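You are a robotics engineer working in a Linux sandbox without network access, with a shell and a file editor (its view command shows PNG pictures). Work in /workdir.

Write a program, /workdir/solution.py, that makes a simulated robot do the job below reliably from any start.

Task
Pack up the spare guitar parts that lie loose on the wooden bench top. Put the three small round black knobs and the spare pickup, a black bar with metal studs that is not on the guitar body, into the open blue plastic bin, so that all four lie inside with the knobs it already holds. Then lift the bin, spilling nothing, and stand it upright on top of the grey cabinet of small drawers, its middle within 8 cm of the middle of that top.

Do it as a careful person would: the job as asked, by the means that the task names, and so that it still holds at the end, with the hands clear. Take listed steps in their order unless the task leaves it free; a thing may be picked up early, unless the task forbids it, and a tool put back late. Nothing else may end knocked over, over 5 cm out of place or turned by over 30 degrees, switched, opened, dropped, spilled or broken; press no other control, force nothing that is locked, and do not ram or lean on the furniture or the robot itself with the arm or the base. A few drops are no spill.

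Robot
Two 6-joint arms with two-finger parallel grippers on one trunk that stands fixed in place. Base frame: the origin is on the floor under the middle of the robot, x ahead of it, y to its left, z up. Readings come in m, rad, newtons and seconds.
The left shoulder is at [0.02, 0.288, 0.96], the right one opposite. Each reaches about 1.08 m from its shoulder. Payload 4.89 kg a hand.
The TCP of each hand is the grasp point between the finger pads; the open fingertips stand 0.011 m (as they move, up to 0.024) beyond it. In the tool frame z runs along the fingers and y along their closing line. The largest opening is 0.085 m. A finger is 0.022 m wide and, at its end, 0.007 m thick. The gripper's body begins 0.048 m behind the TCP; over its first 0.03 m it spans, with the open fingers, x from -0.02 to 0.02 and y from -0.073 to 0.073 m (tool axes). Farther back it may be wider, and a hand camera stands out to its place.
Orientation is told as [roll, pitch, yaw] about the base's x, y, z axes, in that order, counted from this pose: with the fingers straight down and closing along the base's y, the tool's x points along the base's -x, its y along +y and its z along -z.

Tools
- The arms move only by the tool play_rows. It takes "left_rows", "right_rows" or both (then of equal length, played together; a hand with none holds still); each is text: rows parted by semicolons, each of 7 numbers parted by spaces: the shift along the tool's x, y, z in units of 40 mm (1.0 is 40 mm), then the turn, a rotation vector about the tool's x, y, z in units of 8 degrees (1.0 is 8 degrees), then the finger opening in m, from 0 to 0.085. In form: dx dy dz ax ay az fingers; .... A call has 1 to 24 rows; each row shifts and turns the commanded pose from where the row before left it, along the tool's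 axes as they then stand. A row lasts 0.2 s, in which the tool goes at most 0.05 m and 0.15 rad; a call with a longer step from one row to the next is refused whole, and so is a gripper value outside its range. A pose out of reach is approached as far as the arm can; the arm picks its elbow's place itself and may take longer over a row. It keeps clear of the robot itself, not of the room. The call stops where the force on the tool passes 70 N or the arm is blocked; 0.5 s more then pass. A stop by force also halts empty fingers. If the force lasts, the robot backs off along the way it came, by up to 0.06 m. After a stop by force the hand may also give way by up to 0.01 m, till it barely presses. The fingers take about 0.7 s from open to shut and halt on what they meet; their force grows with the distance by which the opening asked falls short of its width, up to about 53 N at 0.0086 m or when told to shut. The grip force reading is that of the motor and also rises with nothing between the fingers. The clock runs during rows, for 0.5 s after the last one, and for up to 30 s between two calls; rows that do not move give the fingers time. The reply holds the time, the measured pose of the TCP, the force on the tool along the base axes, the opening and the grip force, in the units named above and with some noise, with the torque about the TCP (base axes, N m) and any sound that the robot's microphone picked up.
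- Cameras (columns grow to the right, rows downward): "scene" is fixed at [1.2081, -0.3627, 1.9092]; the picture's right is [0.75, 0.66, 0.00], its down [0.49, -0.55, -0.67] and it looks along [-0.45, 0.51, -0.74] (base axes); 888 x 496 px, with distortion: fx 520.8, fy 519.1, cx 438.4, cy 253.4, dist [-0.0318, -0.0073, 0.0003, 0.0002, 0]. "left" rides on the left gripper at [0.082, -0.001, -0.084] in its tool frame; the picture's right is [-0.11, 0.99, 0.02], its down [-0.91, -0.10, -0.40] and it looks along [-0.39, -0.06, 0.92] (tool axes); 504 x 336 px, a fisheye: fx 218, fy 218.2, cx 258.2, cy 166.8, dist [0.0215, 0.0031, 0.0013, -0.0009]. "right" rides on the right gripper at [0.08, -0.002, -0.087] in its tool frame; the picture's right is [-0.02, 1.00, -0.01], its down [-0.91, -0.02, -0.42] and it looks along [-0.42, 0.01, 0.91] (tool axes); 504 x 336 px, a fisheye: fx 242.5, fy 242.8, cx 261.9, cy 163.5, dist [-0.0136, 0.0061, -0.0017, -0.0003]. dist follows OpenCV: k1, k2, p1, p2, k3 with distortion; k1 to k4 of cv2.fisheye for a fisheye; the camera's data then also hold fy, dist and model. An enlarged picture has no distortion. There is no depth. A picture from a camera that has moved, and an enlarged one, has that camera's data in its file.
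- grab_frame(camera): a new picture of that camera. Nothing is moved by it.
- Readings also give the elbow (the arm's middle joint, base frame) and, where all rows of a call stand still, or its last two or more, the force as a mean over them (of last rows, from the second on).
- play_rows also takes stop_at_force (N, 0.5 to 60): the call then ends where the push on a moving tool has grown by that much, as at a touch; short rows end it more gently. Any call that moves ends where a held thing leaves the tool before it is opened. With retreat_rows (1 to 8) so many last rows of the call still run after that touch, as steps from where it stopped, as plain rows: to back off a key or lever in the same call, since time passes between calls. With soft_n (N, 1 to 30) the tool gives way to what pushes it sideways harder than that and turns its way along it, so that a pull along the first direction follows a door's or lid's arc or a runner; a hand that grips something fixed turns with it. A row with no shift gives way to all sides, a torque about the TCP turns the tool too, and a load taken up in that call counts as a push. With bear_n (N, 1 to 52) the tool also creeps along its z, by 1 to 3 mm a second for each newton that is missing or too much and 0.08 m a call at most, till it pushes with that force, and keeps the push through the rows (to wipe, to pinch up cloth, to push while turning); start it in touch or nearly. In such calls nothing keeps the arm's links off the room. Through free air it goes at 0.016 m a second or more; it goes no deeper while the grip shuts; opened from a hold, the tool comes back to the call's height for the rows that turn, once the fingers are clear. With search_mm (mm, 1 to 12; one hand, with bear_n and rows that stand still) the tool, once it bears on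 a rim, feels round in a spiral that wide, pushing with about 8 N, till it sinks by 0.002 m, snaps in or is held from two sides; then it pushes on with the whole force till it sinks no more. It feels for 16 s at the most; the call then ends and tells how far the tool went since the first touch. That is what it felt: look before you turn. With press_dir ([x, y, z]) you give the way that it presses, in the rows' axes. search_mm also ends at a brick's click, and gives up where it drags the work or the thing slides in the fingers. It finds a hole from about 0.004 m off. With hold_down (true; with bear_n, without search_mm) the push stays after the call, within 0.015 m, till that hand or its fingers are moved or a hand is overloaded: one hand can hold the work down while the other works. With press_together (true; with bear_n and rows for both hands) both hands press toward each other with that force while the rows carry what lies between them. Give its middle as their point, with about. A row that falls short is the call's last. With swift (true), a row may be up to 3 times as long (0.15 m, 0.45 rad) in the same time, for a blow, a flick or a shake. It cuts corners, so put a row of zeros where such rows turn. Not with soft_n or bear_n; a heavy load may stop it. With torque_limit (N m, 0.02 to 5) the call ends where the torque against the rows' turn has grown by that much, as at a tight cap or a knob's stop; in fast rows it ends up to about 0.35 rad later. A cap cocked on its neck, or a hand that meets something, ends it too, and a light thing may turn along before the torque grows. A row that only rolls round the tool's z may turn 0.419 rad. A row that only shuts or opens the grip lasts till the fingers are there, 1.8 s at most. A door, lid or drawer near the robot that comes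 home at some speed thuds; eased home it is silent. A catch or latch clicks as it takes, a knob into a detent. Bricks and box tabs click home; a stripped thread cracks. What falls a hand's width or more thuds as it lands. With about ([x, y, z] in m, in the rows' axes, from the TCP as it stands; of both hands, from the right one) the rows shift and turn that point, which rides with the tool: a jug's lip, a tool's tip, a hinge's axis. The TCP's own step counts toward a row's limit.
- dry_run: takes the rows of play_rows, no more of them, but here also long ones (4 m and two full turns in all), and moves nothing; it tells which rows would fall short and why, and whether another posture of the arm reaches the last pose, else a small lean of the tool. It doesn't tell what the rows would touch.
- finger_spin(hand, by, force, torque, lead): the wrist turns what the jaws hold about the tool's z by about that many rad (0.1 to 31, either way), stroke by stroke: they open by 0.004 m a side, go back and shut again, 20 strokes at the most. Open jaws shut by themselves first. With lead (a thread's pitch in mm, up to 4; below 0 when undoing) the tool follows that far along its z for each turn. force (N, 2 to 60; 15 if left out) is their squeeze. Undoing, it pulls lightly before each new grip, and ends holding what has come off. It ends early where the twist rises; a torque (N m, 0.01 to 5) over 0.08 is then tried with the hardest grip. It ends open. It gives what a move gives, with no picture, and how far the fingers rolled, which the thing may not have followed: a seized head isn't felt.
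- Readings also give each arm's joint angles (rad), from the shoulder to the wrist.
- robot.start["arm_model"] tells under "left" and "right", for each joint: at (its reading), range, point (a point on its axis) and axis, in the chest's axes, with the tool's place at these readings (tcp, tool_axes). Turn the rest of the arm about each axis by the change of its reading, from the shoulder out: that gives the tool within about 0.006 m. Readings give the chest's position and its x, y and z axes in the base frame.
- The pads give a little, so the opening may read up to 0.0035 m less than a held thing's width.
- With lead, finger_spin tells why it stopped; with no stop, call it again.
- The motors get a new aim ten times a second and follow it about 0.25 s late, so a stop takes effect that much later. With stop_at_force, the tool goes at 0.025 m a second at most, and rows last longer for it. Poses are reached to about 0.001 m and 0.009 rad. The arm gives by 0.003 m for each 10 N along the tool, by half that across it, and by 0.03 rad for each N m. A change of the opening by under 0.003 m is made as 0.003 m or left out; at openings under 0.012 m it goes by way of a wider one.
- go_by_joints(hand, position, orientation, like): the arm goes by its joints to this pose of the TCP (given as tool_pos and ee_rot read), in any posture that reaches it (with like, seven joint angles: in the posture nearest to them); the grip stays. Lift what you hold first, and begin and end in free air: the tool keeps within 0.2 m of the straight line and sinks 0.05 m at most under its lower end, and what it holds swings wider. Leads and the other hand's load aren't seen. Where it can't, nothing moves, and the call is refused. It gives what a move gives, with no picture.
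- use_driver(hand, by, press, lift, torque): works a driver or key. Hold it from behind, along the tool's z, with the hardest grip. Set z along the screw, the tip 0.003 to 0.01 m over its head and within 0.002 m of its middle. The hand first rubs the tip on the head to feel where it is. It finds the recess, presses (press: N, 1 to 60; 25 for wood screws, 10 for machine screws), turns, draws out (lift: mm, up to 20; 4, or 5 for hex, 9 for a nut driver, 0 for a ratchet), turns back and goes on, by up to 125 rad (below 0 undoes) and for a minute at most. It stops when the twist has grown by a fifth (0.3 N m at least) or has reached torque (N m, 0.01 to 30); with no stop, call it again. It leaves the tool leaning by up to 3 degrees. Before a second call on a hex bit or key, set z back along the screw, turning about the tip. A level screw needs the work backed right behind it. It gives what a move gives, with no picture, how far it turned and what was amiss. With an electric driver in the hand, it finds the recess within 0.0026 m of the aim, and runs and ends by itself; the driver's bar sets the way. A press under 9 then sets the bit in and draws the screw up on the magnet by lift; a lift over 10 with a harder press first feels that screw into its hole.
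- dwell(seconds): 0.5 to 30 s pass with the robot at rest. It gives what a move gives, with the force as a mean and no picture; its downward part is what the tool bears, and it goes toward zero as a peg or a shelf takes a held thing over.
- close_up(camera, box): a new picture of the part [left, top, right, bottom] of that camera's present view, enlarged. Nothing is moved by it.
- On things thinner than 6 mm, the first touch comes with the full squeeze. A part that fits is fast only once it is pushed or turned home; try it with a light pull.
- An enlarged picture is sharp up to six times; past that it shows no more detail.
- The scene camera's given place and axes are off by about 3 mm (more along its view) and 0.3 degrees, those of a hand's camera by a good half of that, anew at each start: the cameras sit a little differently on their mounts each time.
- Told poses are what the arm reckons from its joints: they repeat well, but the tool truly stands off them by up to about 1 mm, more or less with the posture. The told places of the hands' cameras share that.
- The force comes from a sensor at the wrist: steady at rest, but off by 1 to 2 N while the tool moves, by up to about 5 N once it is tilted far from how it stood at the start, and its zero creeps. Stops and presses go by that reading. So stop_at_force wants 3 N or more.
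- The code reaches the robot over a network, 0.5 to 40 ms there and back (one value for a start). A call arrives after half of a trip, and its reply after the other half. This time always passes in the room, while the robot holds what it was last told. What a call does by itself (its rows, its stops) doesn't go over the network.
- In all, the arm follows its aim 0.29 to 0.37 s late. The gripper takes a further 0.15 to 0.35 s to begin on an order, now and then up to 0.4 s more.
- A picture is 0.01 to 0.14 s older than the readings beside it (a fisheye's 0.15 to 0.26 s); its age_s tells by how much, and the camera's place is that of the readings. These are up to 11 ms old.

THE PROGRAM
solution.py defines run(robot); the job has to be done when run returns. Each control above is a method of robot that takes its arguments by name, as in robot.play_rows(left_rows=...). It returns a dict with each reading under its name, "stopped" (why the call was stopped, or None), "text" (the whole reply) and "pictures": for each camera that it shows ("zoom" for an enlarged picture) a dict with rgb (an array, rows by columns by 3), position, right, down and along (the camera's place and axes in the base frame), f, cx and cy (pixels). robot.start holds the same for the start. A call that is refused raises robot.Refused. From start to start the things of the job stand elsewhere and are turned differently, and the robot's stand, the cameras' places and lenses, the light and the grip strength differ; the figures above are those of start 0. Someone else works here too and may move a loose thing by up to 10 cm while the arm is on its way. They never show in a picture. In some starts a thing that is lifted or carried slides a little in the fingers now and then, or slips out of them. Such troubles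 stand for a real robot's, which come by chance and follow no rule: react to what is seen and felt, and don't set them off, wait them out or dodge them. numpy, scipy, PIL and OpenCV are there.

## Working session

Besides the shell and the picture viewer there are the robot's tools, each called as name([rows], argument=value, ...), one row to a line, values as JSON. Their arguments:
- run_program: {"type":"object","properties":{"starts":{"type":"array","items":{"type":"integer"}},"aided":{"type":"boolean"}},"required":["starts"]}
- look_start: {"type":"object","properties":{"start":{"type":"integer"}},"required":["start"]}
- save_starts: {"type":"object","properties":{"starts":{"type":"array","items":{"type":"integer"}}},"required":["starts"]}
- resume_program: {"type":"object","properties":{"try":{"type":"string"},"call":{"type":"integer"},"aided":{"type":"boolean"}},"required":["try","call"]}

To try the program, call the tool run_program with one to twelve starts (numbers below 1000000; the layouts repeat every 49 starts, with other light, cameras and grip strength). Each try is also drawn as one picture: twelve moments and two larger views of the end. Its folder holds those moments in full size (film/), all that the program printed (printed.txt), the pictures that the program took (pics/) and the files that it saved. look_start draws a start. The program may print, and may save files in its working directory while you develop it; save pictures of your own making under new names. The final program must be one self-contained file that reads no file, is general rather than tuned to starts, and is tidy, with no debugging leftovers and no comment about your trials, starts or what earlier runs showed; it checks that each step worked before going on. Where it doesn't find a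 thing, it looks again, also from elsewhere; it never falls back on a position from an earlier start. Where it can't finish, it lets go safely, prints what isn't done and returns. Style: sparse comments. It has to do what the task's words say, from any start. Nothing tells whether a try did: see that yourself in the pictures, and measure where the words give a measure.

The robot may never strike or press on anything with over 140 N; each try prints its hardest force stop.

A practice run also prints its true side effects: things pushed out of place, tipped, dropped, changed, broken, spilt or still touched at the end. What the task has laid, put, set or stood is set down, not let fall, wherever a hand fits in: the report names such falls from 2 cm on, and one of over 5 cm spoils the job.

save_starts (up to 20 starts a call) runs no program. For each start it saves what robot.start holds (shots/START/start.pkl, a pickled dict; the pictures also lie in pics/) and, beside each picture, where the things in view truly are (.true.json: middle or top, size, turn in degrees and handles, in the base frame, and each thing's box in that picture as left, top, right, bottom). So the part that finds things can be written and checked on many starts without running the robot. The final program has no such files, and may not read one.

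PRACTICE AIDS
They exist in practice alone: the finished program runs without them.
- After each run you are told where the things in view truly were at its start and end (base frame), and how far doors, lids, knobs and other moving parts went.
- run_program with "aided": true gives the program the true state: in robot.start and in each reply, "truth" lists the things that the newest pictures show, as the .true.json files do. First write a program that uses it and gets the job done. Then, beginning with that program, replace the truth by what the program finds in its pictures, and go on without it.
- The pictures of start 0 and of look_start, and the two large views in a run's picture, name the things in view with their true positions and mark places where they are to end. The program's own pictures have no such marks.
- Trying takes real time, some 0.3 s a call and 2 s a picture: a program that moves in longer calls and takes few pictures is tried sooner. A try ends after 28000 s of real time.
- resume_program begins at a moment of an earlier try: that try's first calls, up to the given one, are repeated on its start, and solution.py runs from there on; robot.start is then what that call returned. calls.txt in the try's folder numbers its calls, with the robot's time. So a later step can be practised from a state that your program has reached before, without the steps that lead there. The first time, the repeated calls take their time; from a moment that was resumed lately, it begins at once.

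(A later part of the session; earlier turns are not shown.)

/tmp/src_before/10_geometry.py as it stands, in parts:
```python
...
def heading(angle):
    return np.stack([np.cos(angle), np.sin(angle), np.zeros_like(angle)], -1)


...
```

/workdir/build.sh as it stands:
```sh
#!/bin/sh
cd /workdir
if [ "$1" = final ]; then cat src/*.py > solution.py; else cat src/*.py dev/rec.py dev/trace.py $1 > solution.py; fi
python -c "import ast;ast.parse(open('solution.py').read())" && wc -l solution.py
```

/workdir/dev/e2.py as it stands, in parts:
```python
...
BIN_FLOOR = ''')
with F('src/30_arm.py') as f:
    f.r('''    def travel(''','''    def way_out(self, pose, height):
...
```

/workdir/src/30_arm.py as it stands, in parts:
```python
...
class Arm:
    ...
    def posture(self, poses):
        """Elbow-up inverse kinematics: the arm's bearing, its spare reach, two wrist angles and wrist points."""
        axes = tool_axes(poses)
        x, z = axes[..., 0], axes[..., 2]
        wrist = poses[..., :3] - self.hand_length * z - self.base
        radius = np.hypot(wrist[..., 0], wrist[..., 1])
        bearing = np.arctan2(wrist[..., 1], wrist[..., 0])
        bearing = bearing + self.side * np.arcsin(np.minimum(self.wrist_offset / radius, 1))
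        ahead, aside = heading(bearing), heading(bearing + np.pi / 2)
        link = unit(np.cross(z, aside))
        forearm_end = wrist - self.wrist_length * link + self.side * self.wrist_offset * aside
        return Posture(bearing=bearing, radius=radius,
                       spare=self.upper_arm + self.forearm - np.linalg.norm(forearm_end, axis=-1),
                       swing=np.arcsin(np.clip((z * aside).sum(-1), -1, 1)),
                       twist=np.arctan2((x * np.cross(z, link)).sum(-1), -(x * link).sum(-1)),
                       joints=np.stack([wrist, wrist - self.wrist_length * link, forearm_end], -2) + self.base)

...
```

```bash
cd /workdir && cat src/10_geometry.py src/20_view.py src/21_bin.py
```

```text
# ---------------------------------------------------------------- geometry

def wrap(angle):
    return (angle + np.pi) % (2 * np.pi) - np.pi


def heading(angle):
    return np.stack([np.cos(angle), np.sin(angle), np.zeros_like(angle)], -1)


def unit(v):
    return v / (np.linalg.norm(v, axis=-1, keepdims=True) + 1e-12)


def level_distance(a, b):
    return np.linalg.norm(a[..., :2] - b[..., :2], axis=-1)


def grid(*ranges):
    return np.stack(np.meshgrid(*ranges, indexing="ij"), -1).astype(float)


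def combinations(*ranges):
    return grid(*ranges).reshape(-1, len(ranges))


def rotation(angles):
    angles = np.asarray(angles, float)
    flat = Rotation.from_euler("ZYX", angles.reshape(-1, 3) * [1, -1, 1]).as_matrix()
    return flat.reshape(angles.shape[:-1] + (3, 3))


def tool_axes(pose):
    return rotation(pose[..., 3:]) @ FINGERS_DOWN


def tool_to_world(pose, points):
    return points @ np.swapaxes(tool_axes(pose), -1, -2) + pose[..., None, :3]


def world_to_tool(pose, points):
    return (points - pose[:3]) @ tool_axes(pose)


def shifted(pose, shift):
    pose = np.array(pose, float)
    pose[..., :3] += shift
    return pose


def at_height(pose, z):
    pose = np.array(pose, float)
    pose[..., 2] = z
    return pose


def polyline(corners, step):
    corners = np.asarray(corners, float)
    legs = [np.linspace(a, b, int(np.linalg.norm(b - a) / step) + 1, endpoint=False)
            for a, b in zip(corners, corners[1:])]
    return np.vstack(legs + [corners[-1:]])


def edge_samples(edges, step):
    """Points inside the given segments, with the direction of the segment at each."""
    points, directions = [], []
    for a, b in np.asarray(edges, float):
        count = int(np.linalg.norm(b - a) / step) + 1
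        points.append(a + (b - a) * (np.arange(count)[:, None] + 0.5) / count)
        directions.append(np.tile(unit(b - a), (count, 1)))
    return np.vstack(points), np.vstack(directions)


def box_distance(points, low, high):
    outside = np.maximum(np.asarray(low) - points, points - np.asarray(high))
    return np.linalg.norm(np.maximum(outside, 0), axis=-1) + np.minimum(outside.max(-1), 0)


@dataclass
class Body:
    """A rigid thing: the middle of its foot, its [yaw, lean, roll] and its scale."""
    foot: np.ndarray
    angles: np.ndarray
    scale: float

    @classmethod
    def upright(cls, foot, yaw, scale):
        return cls(np.array(foot, float), np.array([yaw, 0.0, 0.0]), scale)

    @property
    def yaw(self):
        return self.angles[0]

    def to_world(self, points):
        return np.asarray(points) * self.scale @ rotation(self.angles).T + self.foot

    def to_local(self, points):
        return (points - self.foot) @ rotation(self.angles) / self.scale

    def nudged(self, change):
        return Body(self.foot + change[:3], self.angles + change[3:6], self.scale + change[6])


def carried_along(pose, before, after):
    """The pose that stands to the upright body `after` as this one does to `before`."""
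    return np.array([*after.to_world(before.to_local(pose[:3])), pose[3] + after.yaw - before.yaw, *pose[4:]])


def moved_with(body, start, end):
    """The upright body after the hand has taken it from one pose to another of the same lean."""
    foot = tool_to_world(end, world_to_tool(start, body.foot[None]))[0]
    return Body.upright(foot, body.yaw + end[3] - start[3], body.scale)


def tip_length(opening):
    """How far the fingertips stand beyond the TCP."""
    return np.sqrt(0.0571 ** 2 - (opening / 2 - 0.0055) ** 2) - 0.0332


def finger_points(opening):
    """Outline of the finger on the tool's +y side."""
    tip, pad = tip_length(opening), opening / 2
    knuckle_y = np.interp(opening, [0, 0.03, 0.085], [0.0615, 0.0655, 0.069])
    knuckle_z = np.interp(opening, [0, 0.085], [-0.063, -0.086])
    outer = polyline([(0.011, pad, tip - 0.037), (0.011, pad, tip), (0.011, pad + 0.007, tip),
                      (0.009, pad + 0.014, tip - 0.006), (0.013, pad + 0.014, tip - 0.036),
                      (0.013, pad + 0.031, tip - 0.047), (0.013, knuckle_y, knuckle_z + 0.004),
                      (0.013, knuckle_y, knuckle_z - 0.004), (0.015, 0.04, -0.095)], 0.01)
    inner = polyline([(0.0195, pad + 0.012, tip - 0.04), (0.0195, 0.02, -0.08)], 0.01)
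    half = np.vstack([outer, inner])
    return np.vstack([half, half * [-1, 1, 1]])


def hand_points(opening, lens):
    """Outline of the whole hand in tool axes: fingers, palm, body, connector box and camera."""
    finger = finger_points(opening)
    palm = [polyline([(side * 0.014, y, -0.048), (side * 0.02, y, -0.078)], 0.01)
            for side in (-1, 1) for y in (-0.016, 0, 0.016)]
    body = [0.039 * heading(np.arange(16) * np.pi / 8) + UP * z for z in (-0.1, -0.115, -0.13, -0.16, -0.2)]
    connector = combinations([-0.056], [-0.018, 0, 0.018], [-0.081, -0.094, -0.107, -0.12])
    camera = [lens + polyline([(-0.045, y, -0.028), (-0.015, y, -0.006), (0.009, y, 0.005), (0.02, y, -0.018)], 0.01)
              for y in (-0.015, -lens[1], 0.015)]
    return np.vstack([finger, finger * [1, -1, 1], *palm, *body, connector, *camera])


def bin_faces():
    x, y, rim, lip, inner = BIN_X, BIN_Y, BIN_RIM, BIN_LIP, BIN_Y - BIN_RETURN
    return [[(-x, -y, 0), (x, -y, 0), (x, y, 0), (-x, y, 0)],
            [(-x, -y, 0), (-x, y, 0), (-x, y, rim), (-x, -y, rim)],
            [(-x, y, 0), (x, y, 0), (x, y, rim), (-x, y, rim)],
            [(-x, -y, 0), (x, -y, 0), (x, -y, rim), (-x, -y, rim)],
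            [(x, -y, 0), (x, y, 0), (x, y, rim), (x, inner, rim), (x, inner, lip),
             (x, -inner, lip), (x, -inner, rim), (x, -y, rim)]]


BIN_OUTLINES = [polyline(face + face[:1], 0.02) for face in bin_faces()]
BIN_EDGES = edge_samples(sorted({tuple(sorted(edge)) for face in bin_faces()
                                 for edge in zip(face, face[1:] + face[:1])}), 0.008)


def distance_to_bin_walls(bin_, points):
    local = bin_.to_local(points)
    local[..., 1] = abs(local[..., 1])
    walls = [((-BIN_X, BIN_Y - BIN_WALL, 0), (BIN_X, BIN_Y, BIN_RIM)),
             ((-BIN_X, -BIN_Y, 0), (BIN_WALL - BIN_X, BIN_Y, BIN_RIM)),
             ((BIN_X - BIN_WALL, -BIN_Y, 0), (BIN_X, BIN_Y, BIN_LIP)),
             ((BIN_X - BIN_WALL, BIN_Y - BIN_RETURN, 0), (BIN_X, BIN_Y, BIN_RIM))]
    return bin_.scale * np.min([box_distance(local, *wall) for wall in walls], axis=0)


def distance_to_bin(bin_, points):
    return bin_.scale * box_distance(bin_.to_local(points), (-BIN_X, -BIN_Y, -1), (BIN_X, BIN_Y, BIN_RIM))


# ---------------------------------------------------------------- pictures

def blur(image, sigma):
    return cv2.GaussianBlur(image, (0, 0), sigma)


def disc(radius):
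    size = 2 * int(round(radius)) + 1
    return cv2.getStructuringElement(cv2.MORPH_ELLIPSE, (size, size))


def sample(image, pixels):
    """Bilinear lookup at any array of pixels; zero outside the image."""
    count = pixels[..., 0].size
    padded = np.zeros((max(1, -(-count // 1024)) * 1024, 2), np.float32)
    padded[:count] = np.clip(pixels.reshape(-1, 2), -9999, 9999)
    values = cv2.remap(image, padded.reshape(-1, 1024, 2), None, cv2.INTER_LINEAR)
    return values.reshape((-1,) + image.shape[2:])[:count].reshape(pixels.shape[:-1] + image.shape[2:])


class View:
    """A picture with its camera. `hidden` lists point clouds whose outlines block the sight."""

    def __init__(self, picture, hidden=(), trust=1.0):
        self.trust = trust
        self.position = np.asarray(picture["position"], float)
        self.axes = np.stack([picture["right"], picture["down"], picture["along"]], 1)
        self.focal = np.array([picture["f"], picture.get("fy", picture["f"])])
        self.centre = np.array([picture["cx"], picture["cy"]])
        self.dist = picture.get("dist")
        self.fisheye = picture.get("model") == "fisheye"
        self.rgb = blur(picture["rgb"].astype(np.float32), 0.7)
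        red, green, blue = np.moveaxis(self.rgb, -1, 0)
        self.blueness = (blue - np.maximum(red, green)) / (blue + 10)
        self.blue = np.clip((self.blueness - 0.07) / 0.1, 0, 1)
        self.clear = self._clear_pixels(hidden)

    def _clear_pixels(self, hidden):
        blocked = np.zeros(self.rgb.shape[:2], np.uint8)
        if self.fisheye:
            offsets = grid(*map(np.arange, blocked.shape))[..., ::-1] - self.centre
            blocked[np.linalg.norm(offsets / self.focal, axis=-1) > 1.08] = 1
        for cloud in hidden:
            ahead = cloud[(cloud - self.position) @ self.axes[:, 2] > 0.01]
            if len(ahead) > 2:
                cv2.fillConvexPoly(blocked, cv2.convexHull(self.pixels(ahead)), 1)
        return 1 - cv2.dilate(blocked, disc(5)).astype(np.float32)

    def project(self, points):
        x, y, z = np.moveaxis((np.asarray(points) - self.position) @ self.axes, -1, 0)
        k = self.dist
        if self.fisheye:
            radius = np.hypot(x, y) + 1e-12
            angle = np.minimum(np.arctan2(radius, z), 1.5)
            gain = angle * np.polyval([*k[3::-1], 1], angle ** 2) / radius
            u, v = x * gain, y * gain
        else:
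            u, v = x / np.maximum(z, 1e-3), y / np.maximum(z, 1e-3)
            if k is not None:
                r2 = np.minimum(u * u + v * v, 2)
                gain = np.polyval([k[4], k[1], k[0], 1], r2)
                u, v = (u * gain + 2 * k[2] * u * v + k[3] * (r2 + 2 * u * u),
                        v * gain + 2 * k[3] * u * v + k[2] * (r2 + 2 * v * v))
        return np.stack([u, v], -1) * self.focal + self.centre - 0.5

    def pixels(self, points):
        return np.clip(self.project(points), -9999, 9999).round().astype(np.int32)

    def sees(self, pixels):
        return sample(self.clear, pixels) > 0.99

    def pixel_size(self, points):
        return np.linalg.norm(points - self.position, axis=-1) / self.focal[0]

    def edge_normals(self, points, directions):
        along = unit(self.project(points + 0.001 * directions) - self.project(points))
        return along[..., ::-1] * [1, -1]


def colour_edge_strength(view, pixels, normals):
    """The step in brightness and, with more weight, in tint across the normals."""
    step = np.log((sample(view.rgb, pixels + 1.5 * normals) + 20) / (sample(view.rgb, pixels - 1.5 * normals) + 20))
    mean = step.mean(-1)
    return 25 * np.hypot(mean, 3 * np.linalg.norm(step - mean[..., None], axis=-1))


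def fit_to_edges(views, body, edges_of, strength_of, free, reaches):
    """Move the body until its edges lie on those in the pictures.

    `free` tells what may change; `reaches` are the search distances of the passes.
    Returns the body and the share of its visible edge points that found a match.
    """
    def moved(values):
        change = np.zeros(7)
        change[list(free)] = values
        return body.nudged(change)

    def misses(values):
        trial = moved(values)
        return np.concatenate([((view.project(trial.to_world(local)) - found) * normals).sum(1) * size
                               for view, local, found, normals, size in matches] + [0.02 * values])

    share = 0.0
    for reach in reaches:
        matches, visible = [], 0
        for view in views:
            local, normals = edges_of(view, body)
            if not len(local):
                continue
            world = body.to_world(local)
            pixels, size = view.project(world), view.pixel_size(world)
            span = int(np.clip(reach / np.median(size), 3 / view.trust, 60))
            steps = np.arange(-span, span + 0.1, 0.5)
            lines = pixels[:, None] + steps[:, None] * normals[:, None]
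            strength = strength_of(view, lines, normals[:, None]) * view.sees(lines)
            best = (strength * (1 - 0.6 * (steps / span) ** 2)).argmax(1)
            rows = np.arange(len(best))
            good = strength[rows, best] > 1
            visible += view.sees(pixels).sum()
            matches.append((view, local[good], lines[rows, best][good], normals[good], view.trust * size[good]))
        if sum(len(match[1]) for match in matches) < 15:
            return body, 0.0
        result = optimize.least_squares(misses, np.zeros(len(free)), loss="cauchy", f_scale=reach / 4,
                                        x_scale=0.01, max_nfev=8)
        body = moved(result.x)
        share = min(1.0, (abs(result.fun[:-len(free)]) < reach / 2).sum() / max(visible, 30))
    return body, share


# ---------------------------------------------------------------- seeing the bin

def bin_silhouette(view, bin_):
    mask = np.zeros(view.blue.shape, np.float32)
    for outline in BIN_OUTLINES:
        cv2.fillPoly(mask, [view.pixels(bin_.to_world(outline))], 1)
    return mask


def bin_contour(view, bin_):
    local, directions = BIN_EDGES
    world = bin_.to_world(local)
    pixels, normals = view.project(world), view.edge_normals(world, directions @ rotation(bin_.angles).T)
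    mask = bin_silhouette(view, bin_)
    outward = sample(mask, pixels - 3 * normals) - sample(mask, pixels + 3 * normals)
    keep = (abs(outward) > 0.9) & view.sees(pixels - 3 * normals) & view.sees(pixels + 3 * normals)
    return local[keep], (normals * np.sign(outward)[:, None])[keep]


def blue_edge_strength(view, pixels, normals):
    step = np.linalg.norm(sample(view.rgb, pixels + normals) - sample(view.rgb, pixels - normals), axis=-1)
    ends = sample(view.blue, pixels - 3 * normals) - sample(view.blue, pixels + 3 * normals)
    return step * ends * view.sees(pixels + 3 * normals) / 5


def blue_overlap(views, bin_):
    shares = []
    for view in views:
        mask = bin_silhouette(view, bin_)
        near = cv2.dilate(mask, np.ones((41, 41), np.uint8)) * view.clear
        union = (np.maximum(mask, view.blue) * near).sum()
        if union > 300:
            shares.append((mask * view.blue * near).sum() / union)
    return np.mean(shares) if shares else 0.0


def fit_bin(views, bin_, free, reaches=(0.02, 0.01, 0.005, 0.004)):
    return fit_to_edges(views, bin_, bin_contour, blue_edge_strength, free, reaches)


def search_bin(views, foot, scale, free):
    """Fit the bin near a place without knowing which way it faces."""
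    fits = [fit_bin(views, Body.upright(foot, yaw, scale), PLACE, (0.05, 0.04, 0.03))[0]
            for yaw in np.arange(8) * np.pi / 4]
    fits = [fit_bin(views, fit, free, (0.03, 0.02, 0.015)) for fit in fits]
    return max(fits, key=lambda fit: blue_overlap(views, fit[0]) + 0.3 * fit[1])


def track_bin(views, bin_, free=PLACE):
    """The bin at or near the place where it was, or None."""
    fit, share = fit_bin(views, bin_, free, (0.015, 0.008, 0.004, 0.004))
    if share > 0.85 and blue_overlap(views, fit) > 0.7:
        return fit
    afresh = fit_bin(views, search_bin(views, bin_.foot, bin_.scale, PLACE)[0], free)
    fit, share = max((fit, share), afresh, key=lambda fit: blue_overlap(views, fit[0]) + 0.3 * fit[1])
    return fit if share > 0.3 and blue_overlap(views, fit) > 0.6 else None


def displacement(bin_, other):
    corners = combinations([-BIN_X, BIN_X], [-BIN_Y, BIN_Y], [0])
    return level_distance(bin_.to_world(corners), other.to_world(corners)).max()


def moved_bin(views, bin_):
    """The bin at a new place if that explains the pictures clearly better than the old one, else None."""
    seen = track_bin(views, bin_)
    if seen and displacement(seen, bin_) > 0.012 and blue_overlap(views, seen) > blue_overlap(views, bin_) + 0.05:
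        return seen
    return None


def spot_bin(views):
    """The bin where most views agree on a blue volume of its size, or None."""
    cells = grid(np.arange(0.2, 1.3, 0.025), np.arange(-1, 1, 0.025), np.arange(0.6, 1.25, 0.025))
    votes = np.sort([sample(np.clip(view.blueness / 0.3, 0, 1) ** 2 * view.clear, view.project(cells))
                     for view in views], axis=0)
    density = ndimage.uniform_filter(votes[-2] * votes.sum(0), 5)
    if density.max() < 0.2:
        return None
    middle = cells[density > 0.85 * density.max()].mean(0)
    bin_, share = search_bin(views, middle - UP * BIN_RIM / 2, 1.0, (*PLACE_AND_SCALE, 2))
    return bin_ if share > 0.4 and 0.7 < bin_.scale < 1.3 else None
```

```bash
cd /workdir && cat src/22_bench.py src/23_cabinet.py src/24_parts.py
```

```text
# ---------------------------------------------------------------- seeing the bench

class Plan:
    """A square grid on a level plane, on which pictures are laid out as seen from above."""

    def __init__(self, middle, half, cell):
        self.middle, self.cell, self.count = np.array(middle, float), cell, int(half / cell)
        steps = np.arange(-self.count, self.count + 1) * cell
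        self.points = grid(steps, steps, [0])[:, :, 0] + self.middle

    def picture(self, view):
        pixels = view.project(self.points)
        spread = 0.4 * self.cell / view.pixel_size(self.middle)
        return sample(blur(view.rgb, spread) if spread > 0.6 else view.rgb, pixels), view.sees(pixels)

    def room(self, free):
        """A function for the distance from points to the nearest cell that is not free; negative inside those."""
        distances = self.cell * (ndimage.distance_transform_edt(free) - ndimage.distance_transform_edt(~free))
        distances = distances.astype(np.float32)
        return lambda points: sample(distances, (points - self.middle)[..., 1::-1] / self.cell + self.count)


def large_patches(mask, cells):
    labels, _ = ndimage.label(mask)
    return (labels > 0) & (np.bincount(labels.ravel())[labels] >= cells)


def compare_with_wood(rgb, where):
    """Brightness relative to the wood that prevails in `where`, and the distance from its tint."""
    light = rgb[..., :2].mean(-1) + 1
    wood = np.median(rgb[where & (light >= np.percentile(light[where], 55))], axis=0)
    tint = (rgb + 2) / (rgb + 2).sum(-1, keepdims=True) - wood / wood.sum()
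    return light / wood[:2].mean(), np.linalg.norm(tint, axis=-1)


def wood_in(view, plan, where):
    rgb, seen = plan.picture(view)
    if (seen & where).sum() < 1500:
        return np.zeros_like(seen)
    light, tint = compare_with_wood(rgb, seen & where)
    return seen & (light > 0.6) & (light < 1.5) & (tint < 0.045)


def corner_contour(view, corner):
    local, directions = edge_samples([[(0, 0, 0), (0.3, 0, 0)], [(0, 0, 0), (0, 0.3, 0)]], 0.008)
    return local, view.edge_normals(corner.to_world(local), directions @ rotation(corner.angles).T)


def spot_corner(views, bin_):
    """The corner, next to the robot, of the top that the bin stands on; its x and y run along the edges."""
    plan = Plan(bin_.foot, 0.95, 0.005)
    near_bin = np.linalg.norm(plan.points - bin_.foot, axis=-1) < 0.4
    near_robot = np.linalg.norm(plan.points[..., :2], axis=-1) < np.linalg.norm(bin_.foot[:2]) + 0.25
    wood = (np.sum([wood_in(view, plan, near_bin) for view in views], axis=0) >= 2) & near_robot
    points = plan.points[large_patches(ndimage.binary_opening(wood, disc(3)), 1200)]
    if len(points) < 2000:
        return None

    def edge(angle):
        depth = points @ heading(angle)
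        start = np.percentile(depth, 0.3)
        return start * heading(angle), (abs(depth - start) < 0.012).sum()

    away = np.arctan2(points[:, 1].mean(), points[:, 0].mean())
    yaw = max(away + np.arange(-90, 0, 0.5) * DEG, key=lambda a: edge(a)[1] + edge(a + np.pi / 2)[1])
    corner = Body.upright(edge(yaw)[0] + edge(yaw + np.pi / 2)[0] + UP * bin_.foot[2], yaw, 1.0)
    return fit_to_edges(views, corner, corner_contour, colour_edge_strength, [0, 1, 3], (0.025, 0.012))[0]


class Bench:
    """The bench top, with a chart of where it was last seen to be bare."""

    def __init__(self, corner):
        self.corner, self.height = corner, corner.foot[2]
        self.chart = Plan(corner.to_world([0.35, 0.35, 0]), 0.85, 0.002)
        self.on_top = self.from_edge(self.chart.points) > 0
        self.bare, self.charted = np.zeros_like(self.on_top), np.zeros_like(self.on_top)

    def from_edge(self, points):
        return self.corner.to_local(points)[..., :2].min(-1)

    def update(self, view, bin_):
        rgb, seen = self.chart.picture(view)
        behind_bin = sample(bin_silhouette(view, bin_), view.project(self.chart.points)) > 0
        seen = ndimage.binary_erosion(seen & ~behind_bin, iterations=5)
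        if (seen & self.on_top).sum() > 500:
            light, tint = compare_with_wood(rgb, seen & self.on_top)
            steps = cv2.morphologyEx(np.log(rgb + 15), cv2.MORPH_GRADIENT, disc(1)).max(-1)
            things = large_patches(seen & ((steps > 0.2) | (light < 0.35) | (tint > 0.08)), 40)
            self.bare[seen] = (self.on_top & ~things)[seen]
            self.charted |= seen
        self.bare |= self.on_top & ~seen & (distance_to_bin(bin_, self.chart.points) < 0.015)

    def clear(self, points):
        for point in points:
            self.bare |= self.on_top & (level_distance(self.chart.points, point) < 0.016)

    def room(self, unseen_is_free=False):
        unseen = self.on_top & ~self.charted
        return self.chart.room(large_patches(self.bare | (unseen & unseen_is_free), 4000))


# ---------------------------------------------------------------- seeing the cabinet

def cabinet_edges(step):
    """Points on the edges of the case, their directions, and the normals of the two faces that meet at each."""
    half = np.array([CABINET_X, CABINET_Y, CABINET_HEIGHT / 2])
    points, directions, faces = [], [], []
    for axis in range(3):
        along, first, second = np.roll(np.eye(3), -axis, axis=0)
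        for a, b in combinations([-1, 1], [-1, 1]):
            middle = (a * first + b * second + UP) * half
            samples, ways = edge_samples([(middle - along * half, middle + along * half)], step)
            points.append(samples)
            directions.append(ways)
            faces.append(np.tile([a * first, b * second], (len(samples), 1, 1)))
    return np.vstack(points), np.vstack(directions), np.vstack(faces)


def faces_eye(eye, points, faces):
    return (((eye[..., None, :] - points)[..., None, :] * faces).sum(-1) > 0).any(-1)


def cabinet_contour(view, cabinet):
    local, directions, faces = cabinet_edges(0.01)
    keep = faces_eye(cabinet.to_local(view.position), local, faces)
    return local[keep], view.edge_normals(cabinet.to_world(local[keep]), directions[keep] @ rotation(cabinet.angles).T)


def cabinet_likeness(view, feet, yaw, scale):
    """How well the picture's edges run along those of a cabinet standing at each of the feet."""
    log = np.log(blur(view.rgb, 1) + 20)
    slope = cv2.Sobel(log, -1, 1, 0) + 1j * cv2.Sobel(log, -1, 0, 1)
    doubled = (slope ** 2).sum(-1)
    doubled /= abs(doubled) + 0.02
    field = blur(np.stack([doubled.real, doubled.imag], -1).astype(np.float32) * view.clear[..., None], 1.5)
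    turn = rotation([yaw, 0, 0])
    local, directions, faces = cabinet_edges(0.04)
    world = feet[:, None] + local * scale @ turn.T
    pixels, normals = view.project(world), view.edge_normals(world, directions @ turn.T)
    agreement = ((sample(field, pixels) @ [1, -1j]) * (normals @ [1, 1j]) ** 2).real
    facing = faces_eye((view.position - feet) @ turn / scale, local, faces)
    inside = combinations([-0.16, -0.05, 0.05, 0.16], [0], [0.06, 0.16, 0.26]) * scale @ turn.T
    rgb = sample(blur(view.rgb, 2), view.project(feet[:, None] + inside))
    grey = (np.ptp(rgb, axis=-1) < 0.35 * rgb.max(-1)) & (rgb.max(-1) > 30)
    return (agreement * facing).sum(1) / facing.sum(1).clip(1) * grey.mean(1)


def fit_cabinet(views, cabinet, free):
    return fit_to_edges(views, cabinet, cabinet_contour, colour_edge_strength, free, (0.02, 0.012, 0.008))


def spot_cabinet(views, bench, scale):
    """The grey case of the cabinet's size that stands square on the bench, or None."""
    feet = combinations(np.arange(0.2, 1.4, 0.014), np.arange(-1.3, 1.4, 0.014), [bench.height])
    feet = feet[bench.from_edge(feet) > CABINET_Y]
    yaws = bench.corner.yaw + np.array([0, np.pi / 2])
    likeness = np.array([sum(cabinet_likeness(view, feet, yaw, scale) for view in views) for yaw in yaws])
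    turn, place = np.unravel_index(likeness.argmax(), likeness.shape)
    yaw = yaws[turn] + np.pi * (feet[place] @ heading(yaws[turn] + np.pi / 2) < 0)
    cabinet, share = fit_cabinet(views, Body.upright(feet[place], yaw, scale), PLACE)
    return cabinet if likeness.max() > 0.36 * len(views) and share > 0.5 else None


# ---------------------------------------------------------------- seeing the loose parts

Part = namedtuple("Part", "kind body score face_up")
ON_EDGE = 1.3  # how much wider a part is when it lies propped on an edge
WORTH_A_LOOK, SURE = 0.5, 1.3  # scores of how much a dark thing is like one of the parts


def by_score(part):
    return part.score


def part_outline(kind, bulge=1.0):
    """Points round the part at half its height, with their outward normals."""
    if kind == "knob":
        normals = heading(np.arange(16) * np.pi / 8)
        return normals * KNOB_RADIUS + UP * KNOB_HEIGHT / 2, normals
    sides = combinations(np.linspace(-0.85, 0.85, 6), [-1, 1], [1])
    ends = combinations([-1, 1], [-0.3, 0, 0.3], [1])
    points = np.vstack([sides, ends]) * [PICKUP_X, bulge * PICKUP_Y, bulge * PICKUP_HEIGHT / 2]
    return points, np.vstack([sides * [0, 1, 0], ends * [1, 0, 0]])


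def outline_contrast(view, outline, feet, yaws, scale, gap, enough):
    """For each foot and yaw, how much of the part's outline is black or grey within and wood without."""
    warmth = np.log((view.rgb[..., :2].max(-1) - 0.8 * view.rgb[..., 2]).clip(0) + 8)
    warmth = blur(warmth, max(0.3, gap / 3 / view.pixel_size(feet.mean(0))))
    points, normals = outline
    scores = []
    for turn in rotation(np.outer(yaws, [1, 0, 0])):
        within, without = (view.project(feet[:, None] + (points * scale + side * gap * normals) @ turn.T)
                           for side in (-0.8, 1.2))
        step = (sample(warmth, without) - sample(warmth, within)) * view.sees(within) * view.sees(without)
        scores.append(np.clip(step / enough, -1, 1).mean(1))
    return np.transpose(scores)


def marking(view, kind, body):
    """How clearly the part shows its white pointer line or its row of studs."""
    light = np.log(view.rgb.mean(-1) + 15)
    if kind == "knob":
        line = grid([0.003, 0.0055, 0.008], [0, -0.003, 0.003], [KNOB_HEIGHT])[:, :, 0]
        turns = rotation(np.outer(np.arange(0, 360, 8) * DEG, [1, 0, 0]))
        shifts = combinations([-0.0015, 0, 0.0015], [-0.0015, 0, 0.0015], [0])
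        points = np.einsum("tij,abj->tabi", turns, line) + shifts[:, None, None, None]
        values = sample(light, view.project(body.to_world(points)))
        return (values[..., 0] - values[..., 1:].max(-1)).min(-1).max()
    rows = grid(np.linspace(-0.036, 0.036, 72), np.linspace(-0.004, 0.004, 7), [PICKUP_HEIGHT])
    values = sample(light, view.project(body.to_world(rows))).reshape(6, 12, -1)
    return np.ptp(values, axis=1).min(0).max()


def settle_part(view, kind, outline, body):
    for reach in (0.004, 0.0015):
        steps = np.linspace(-reach, reach, 7)
        feet = body.foot + combinations(steps, steps, [0])
        yaws = body.yaw + (steps * 20 if kind == "pickup" else np.zeros(1))
        scores = outline_contrast(view, outline, feet, yaws, body.scale, 0.002, 3)
        place, turn = np.unravel_index(scores.argmax(), scores.shape)
        body = Body.upright(feet[place], yaws[turn], body.scale)
    return body


def spot_parts(view, plan, allowed, scale):
    """Dark things of a part's outline that lie on wood, at the allowed cells of the plan."""
    rgb, seen = plan.picture(view)
    if (seen & allowed).sum() < 500:
        return []
    light, tint = compare_with_wood(rgb, seen & allowed)
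    ground = ((light > 0.4) & (tint < 0.06)) | (rgb[..., 2] > 1.15 * rgb[..., :2].max(-1))
    dark = blur(light, 0.004 / plan.cell) < 0.68
    feet = plan.points[seen & allowed & dark & (blur(np.float32(ground & seen), 0.02 / plan.cell) > 0.27)]
    parts, taken = [], np.zeros(len(feet), bool)
    for kind, bulge in (("pickup", 1), ("pickup", ON_EDGE), ("knob", 1)) if len(feet) else ():
        outline, yaws = part_outline(kind, bulge), np.arange(0, 180, 6 if kind == "pickup" else 180) * DEG
        scores = outline_contrast(view, outline, feet, yaws, scale, 0.0045, 0.6)
        scores[taken & (kind == "knob")] = 0
        while scores.max() > 0.6:
            place, turn = np.unravel_index(scores.argmax(), scores.shape)
            body = settle_part(view, kind, outline, Body.upright(feet[place], yaws[turn], scale))
            fit = outline_contrast(view, outline, body.foot[None], [body.yaw], scale, 0.002, 0.6).item()
            marks = marking(view, kind, body) if bulge == 1 else 0
            parts.append(Part(kind, body, 2 * fit - 1 + min(marks, 0.8), marks > 0.5))
            scores[level_distance(feet, feet[place]) < (0.016 if kind == "knob" else 0.04)] = 0
            if kind == "pickup" and fit > 0.7:
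                taken |= (abs(body.to_local(feet)) < [PICKUP_X, PICKUP_Y + 0.003, 1]).all(1)
    return parts


def with_credit_for_place(part, room, earlier_room=None):
    """Glare, or lying on another face, hides a part's markings; lying alone, or where nothing was, makes up for it."""
    points, normals = part_outline(part.kind)
    alone = np.mean([room(part.body.to_world(points + gap * normals)) > 0 for gap in (0.012, 0.016, 0.02)])
    new = earlier_room is not None and earlier_room(part.body.foot) > 0.006
    return part._replace(score=part.score + np.interp(alone, [0.4, 0.75, 0.88, 0.95], [-0.4, 0, 0, 0.55]) + 1.1 * new)


BIN_FLOOR = Plan([0, 0, 0.012], 0.13, 0.001)


def bin_contents(view, bin_):
    """The cells of BIN_FLOOR on which something lies."""
    pixels = view.project(bin_.to_world(BIN_FLOOR.points))
    inside = (abs(BIN_FLOOR.points[..., :2]) < [BIN_X - 0.006, BIN_Y - 0.006]).all(-1) & view.sees(pixels)
    blueness, blue = sample(view.blueness, pixels), sample(view.rgb[..., 2], pixels)
    around = cv2.medianBlur(blue.astype(np.uint8), 61)
    odd = inside & ((blueness < 0.65 * np.median(blueness[inside])) | (blue < 0.6 * around))
    return large_patches(ndimage.binary_fill_holes(ndimage.binary_closing(odd, disc(2))), 40)


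def newly_covered(before, after):
    """The area gained in patches as broad as a part; shadows along the walls and small shifts are narrower."""
    gained = after & ~ndimage.binary_dilation(before, disc(2))
    return ndimage.binary_opening(gained, disc(7)).sum() * BIN_FLOOR.cell ** 2
```

```bash
cd /workdir && ./build.sh final && awk 'length>120 {print FILENAME": "FNR": "length}' src/*.py; python - <<'E'
import ast,re,collections
s=open('solution.py').read(); t=ast.parse(s)
names=collections.Counter(re.findall(r'[A-Za-z_][A-Za-z_0-9]*',s))
defs=[]
for n in ast.walk(t):
    if isinstance(n,(ast.FunctionDef,ast.ClassDef)): defs.append(n.name)
    if isinstance(n,ast.Name) and isinstance(n.ctx,ast.Store): defs.append(n.id)
    if isinstance(n,ast.Attribute) and isinstance(n.ctx,ast.Store): defs.append(n.attr)
    if isinstance(n,ast.alias): defs.append(n.asname or n.name)
    if isinstance(n,ast.arg): defs.append(n.arg)
print('used once:',[d for d in set(defs) if names[d]<2])
for f in ast.walk(t):
    if isinstance(f,ast.FunctionDef):
        st={n.id for n in ast.walk(f) if isinstance(n,ast.Name) and isinstance(n.ctx,ast.Store)}|{a.arg for a in f.args.args}
        ld={n.id for n in ast.walk(f) if isinstance(n,ast.Name) and isinstance(n.ctx,ast.Load)}
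        u=st-ld-{'_','self','cls'}
        if u: print(f.name,u)
print([l for l in s.splitlines() if re.search(r'open\(|truth|pickle|imwrite|time\.',l)])
E
```

```text
1684 solution.py
used once: ['carried_along']
posture {'ahead'}
[]
```

```bash
cd /workdir && python - <<'E'
p='src/10_geometry.py'; s=open(p).read()
a=s.index('def carried_along'); b=s.index('def moved_with')
open(p,'w').write(s[:a]+s[b:])
p='src/30_arm.py'; s=open(p).read()
old="ahead, aside = heading(bearing), heading(bearing + np.pi / 2)"
assert s.count(old)==1
open(p,'w').write(s.replace(old,"aside = heading(bearing + np.pi / 2)"))
E
./build.sh final && python -c "import solution" && grep -n "carried_along" -r src dev/*.py | head; cp solution.py dev/final_a.py; md5sum solution.py
```

```text
1679 solution.py
a771a0cc46e95f4accbd6a6b23bf6054  solution.py
```

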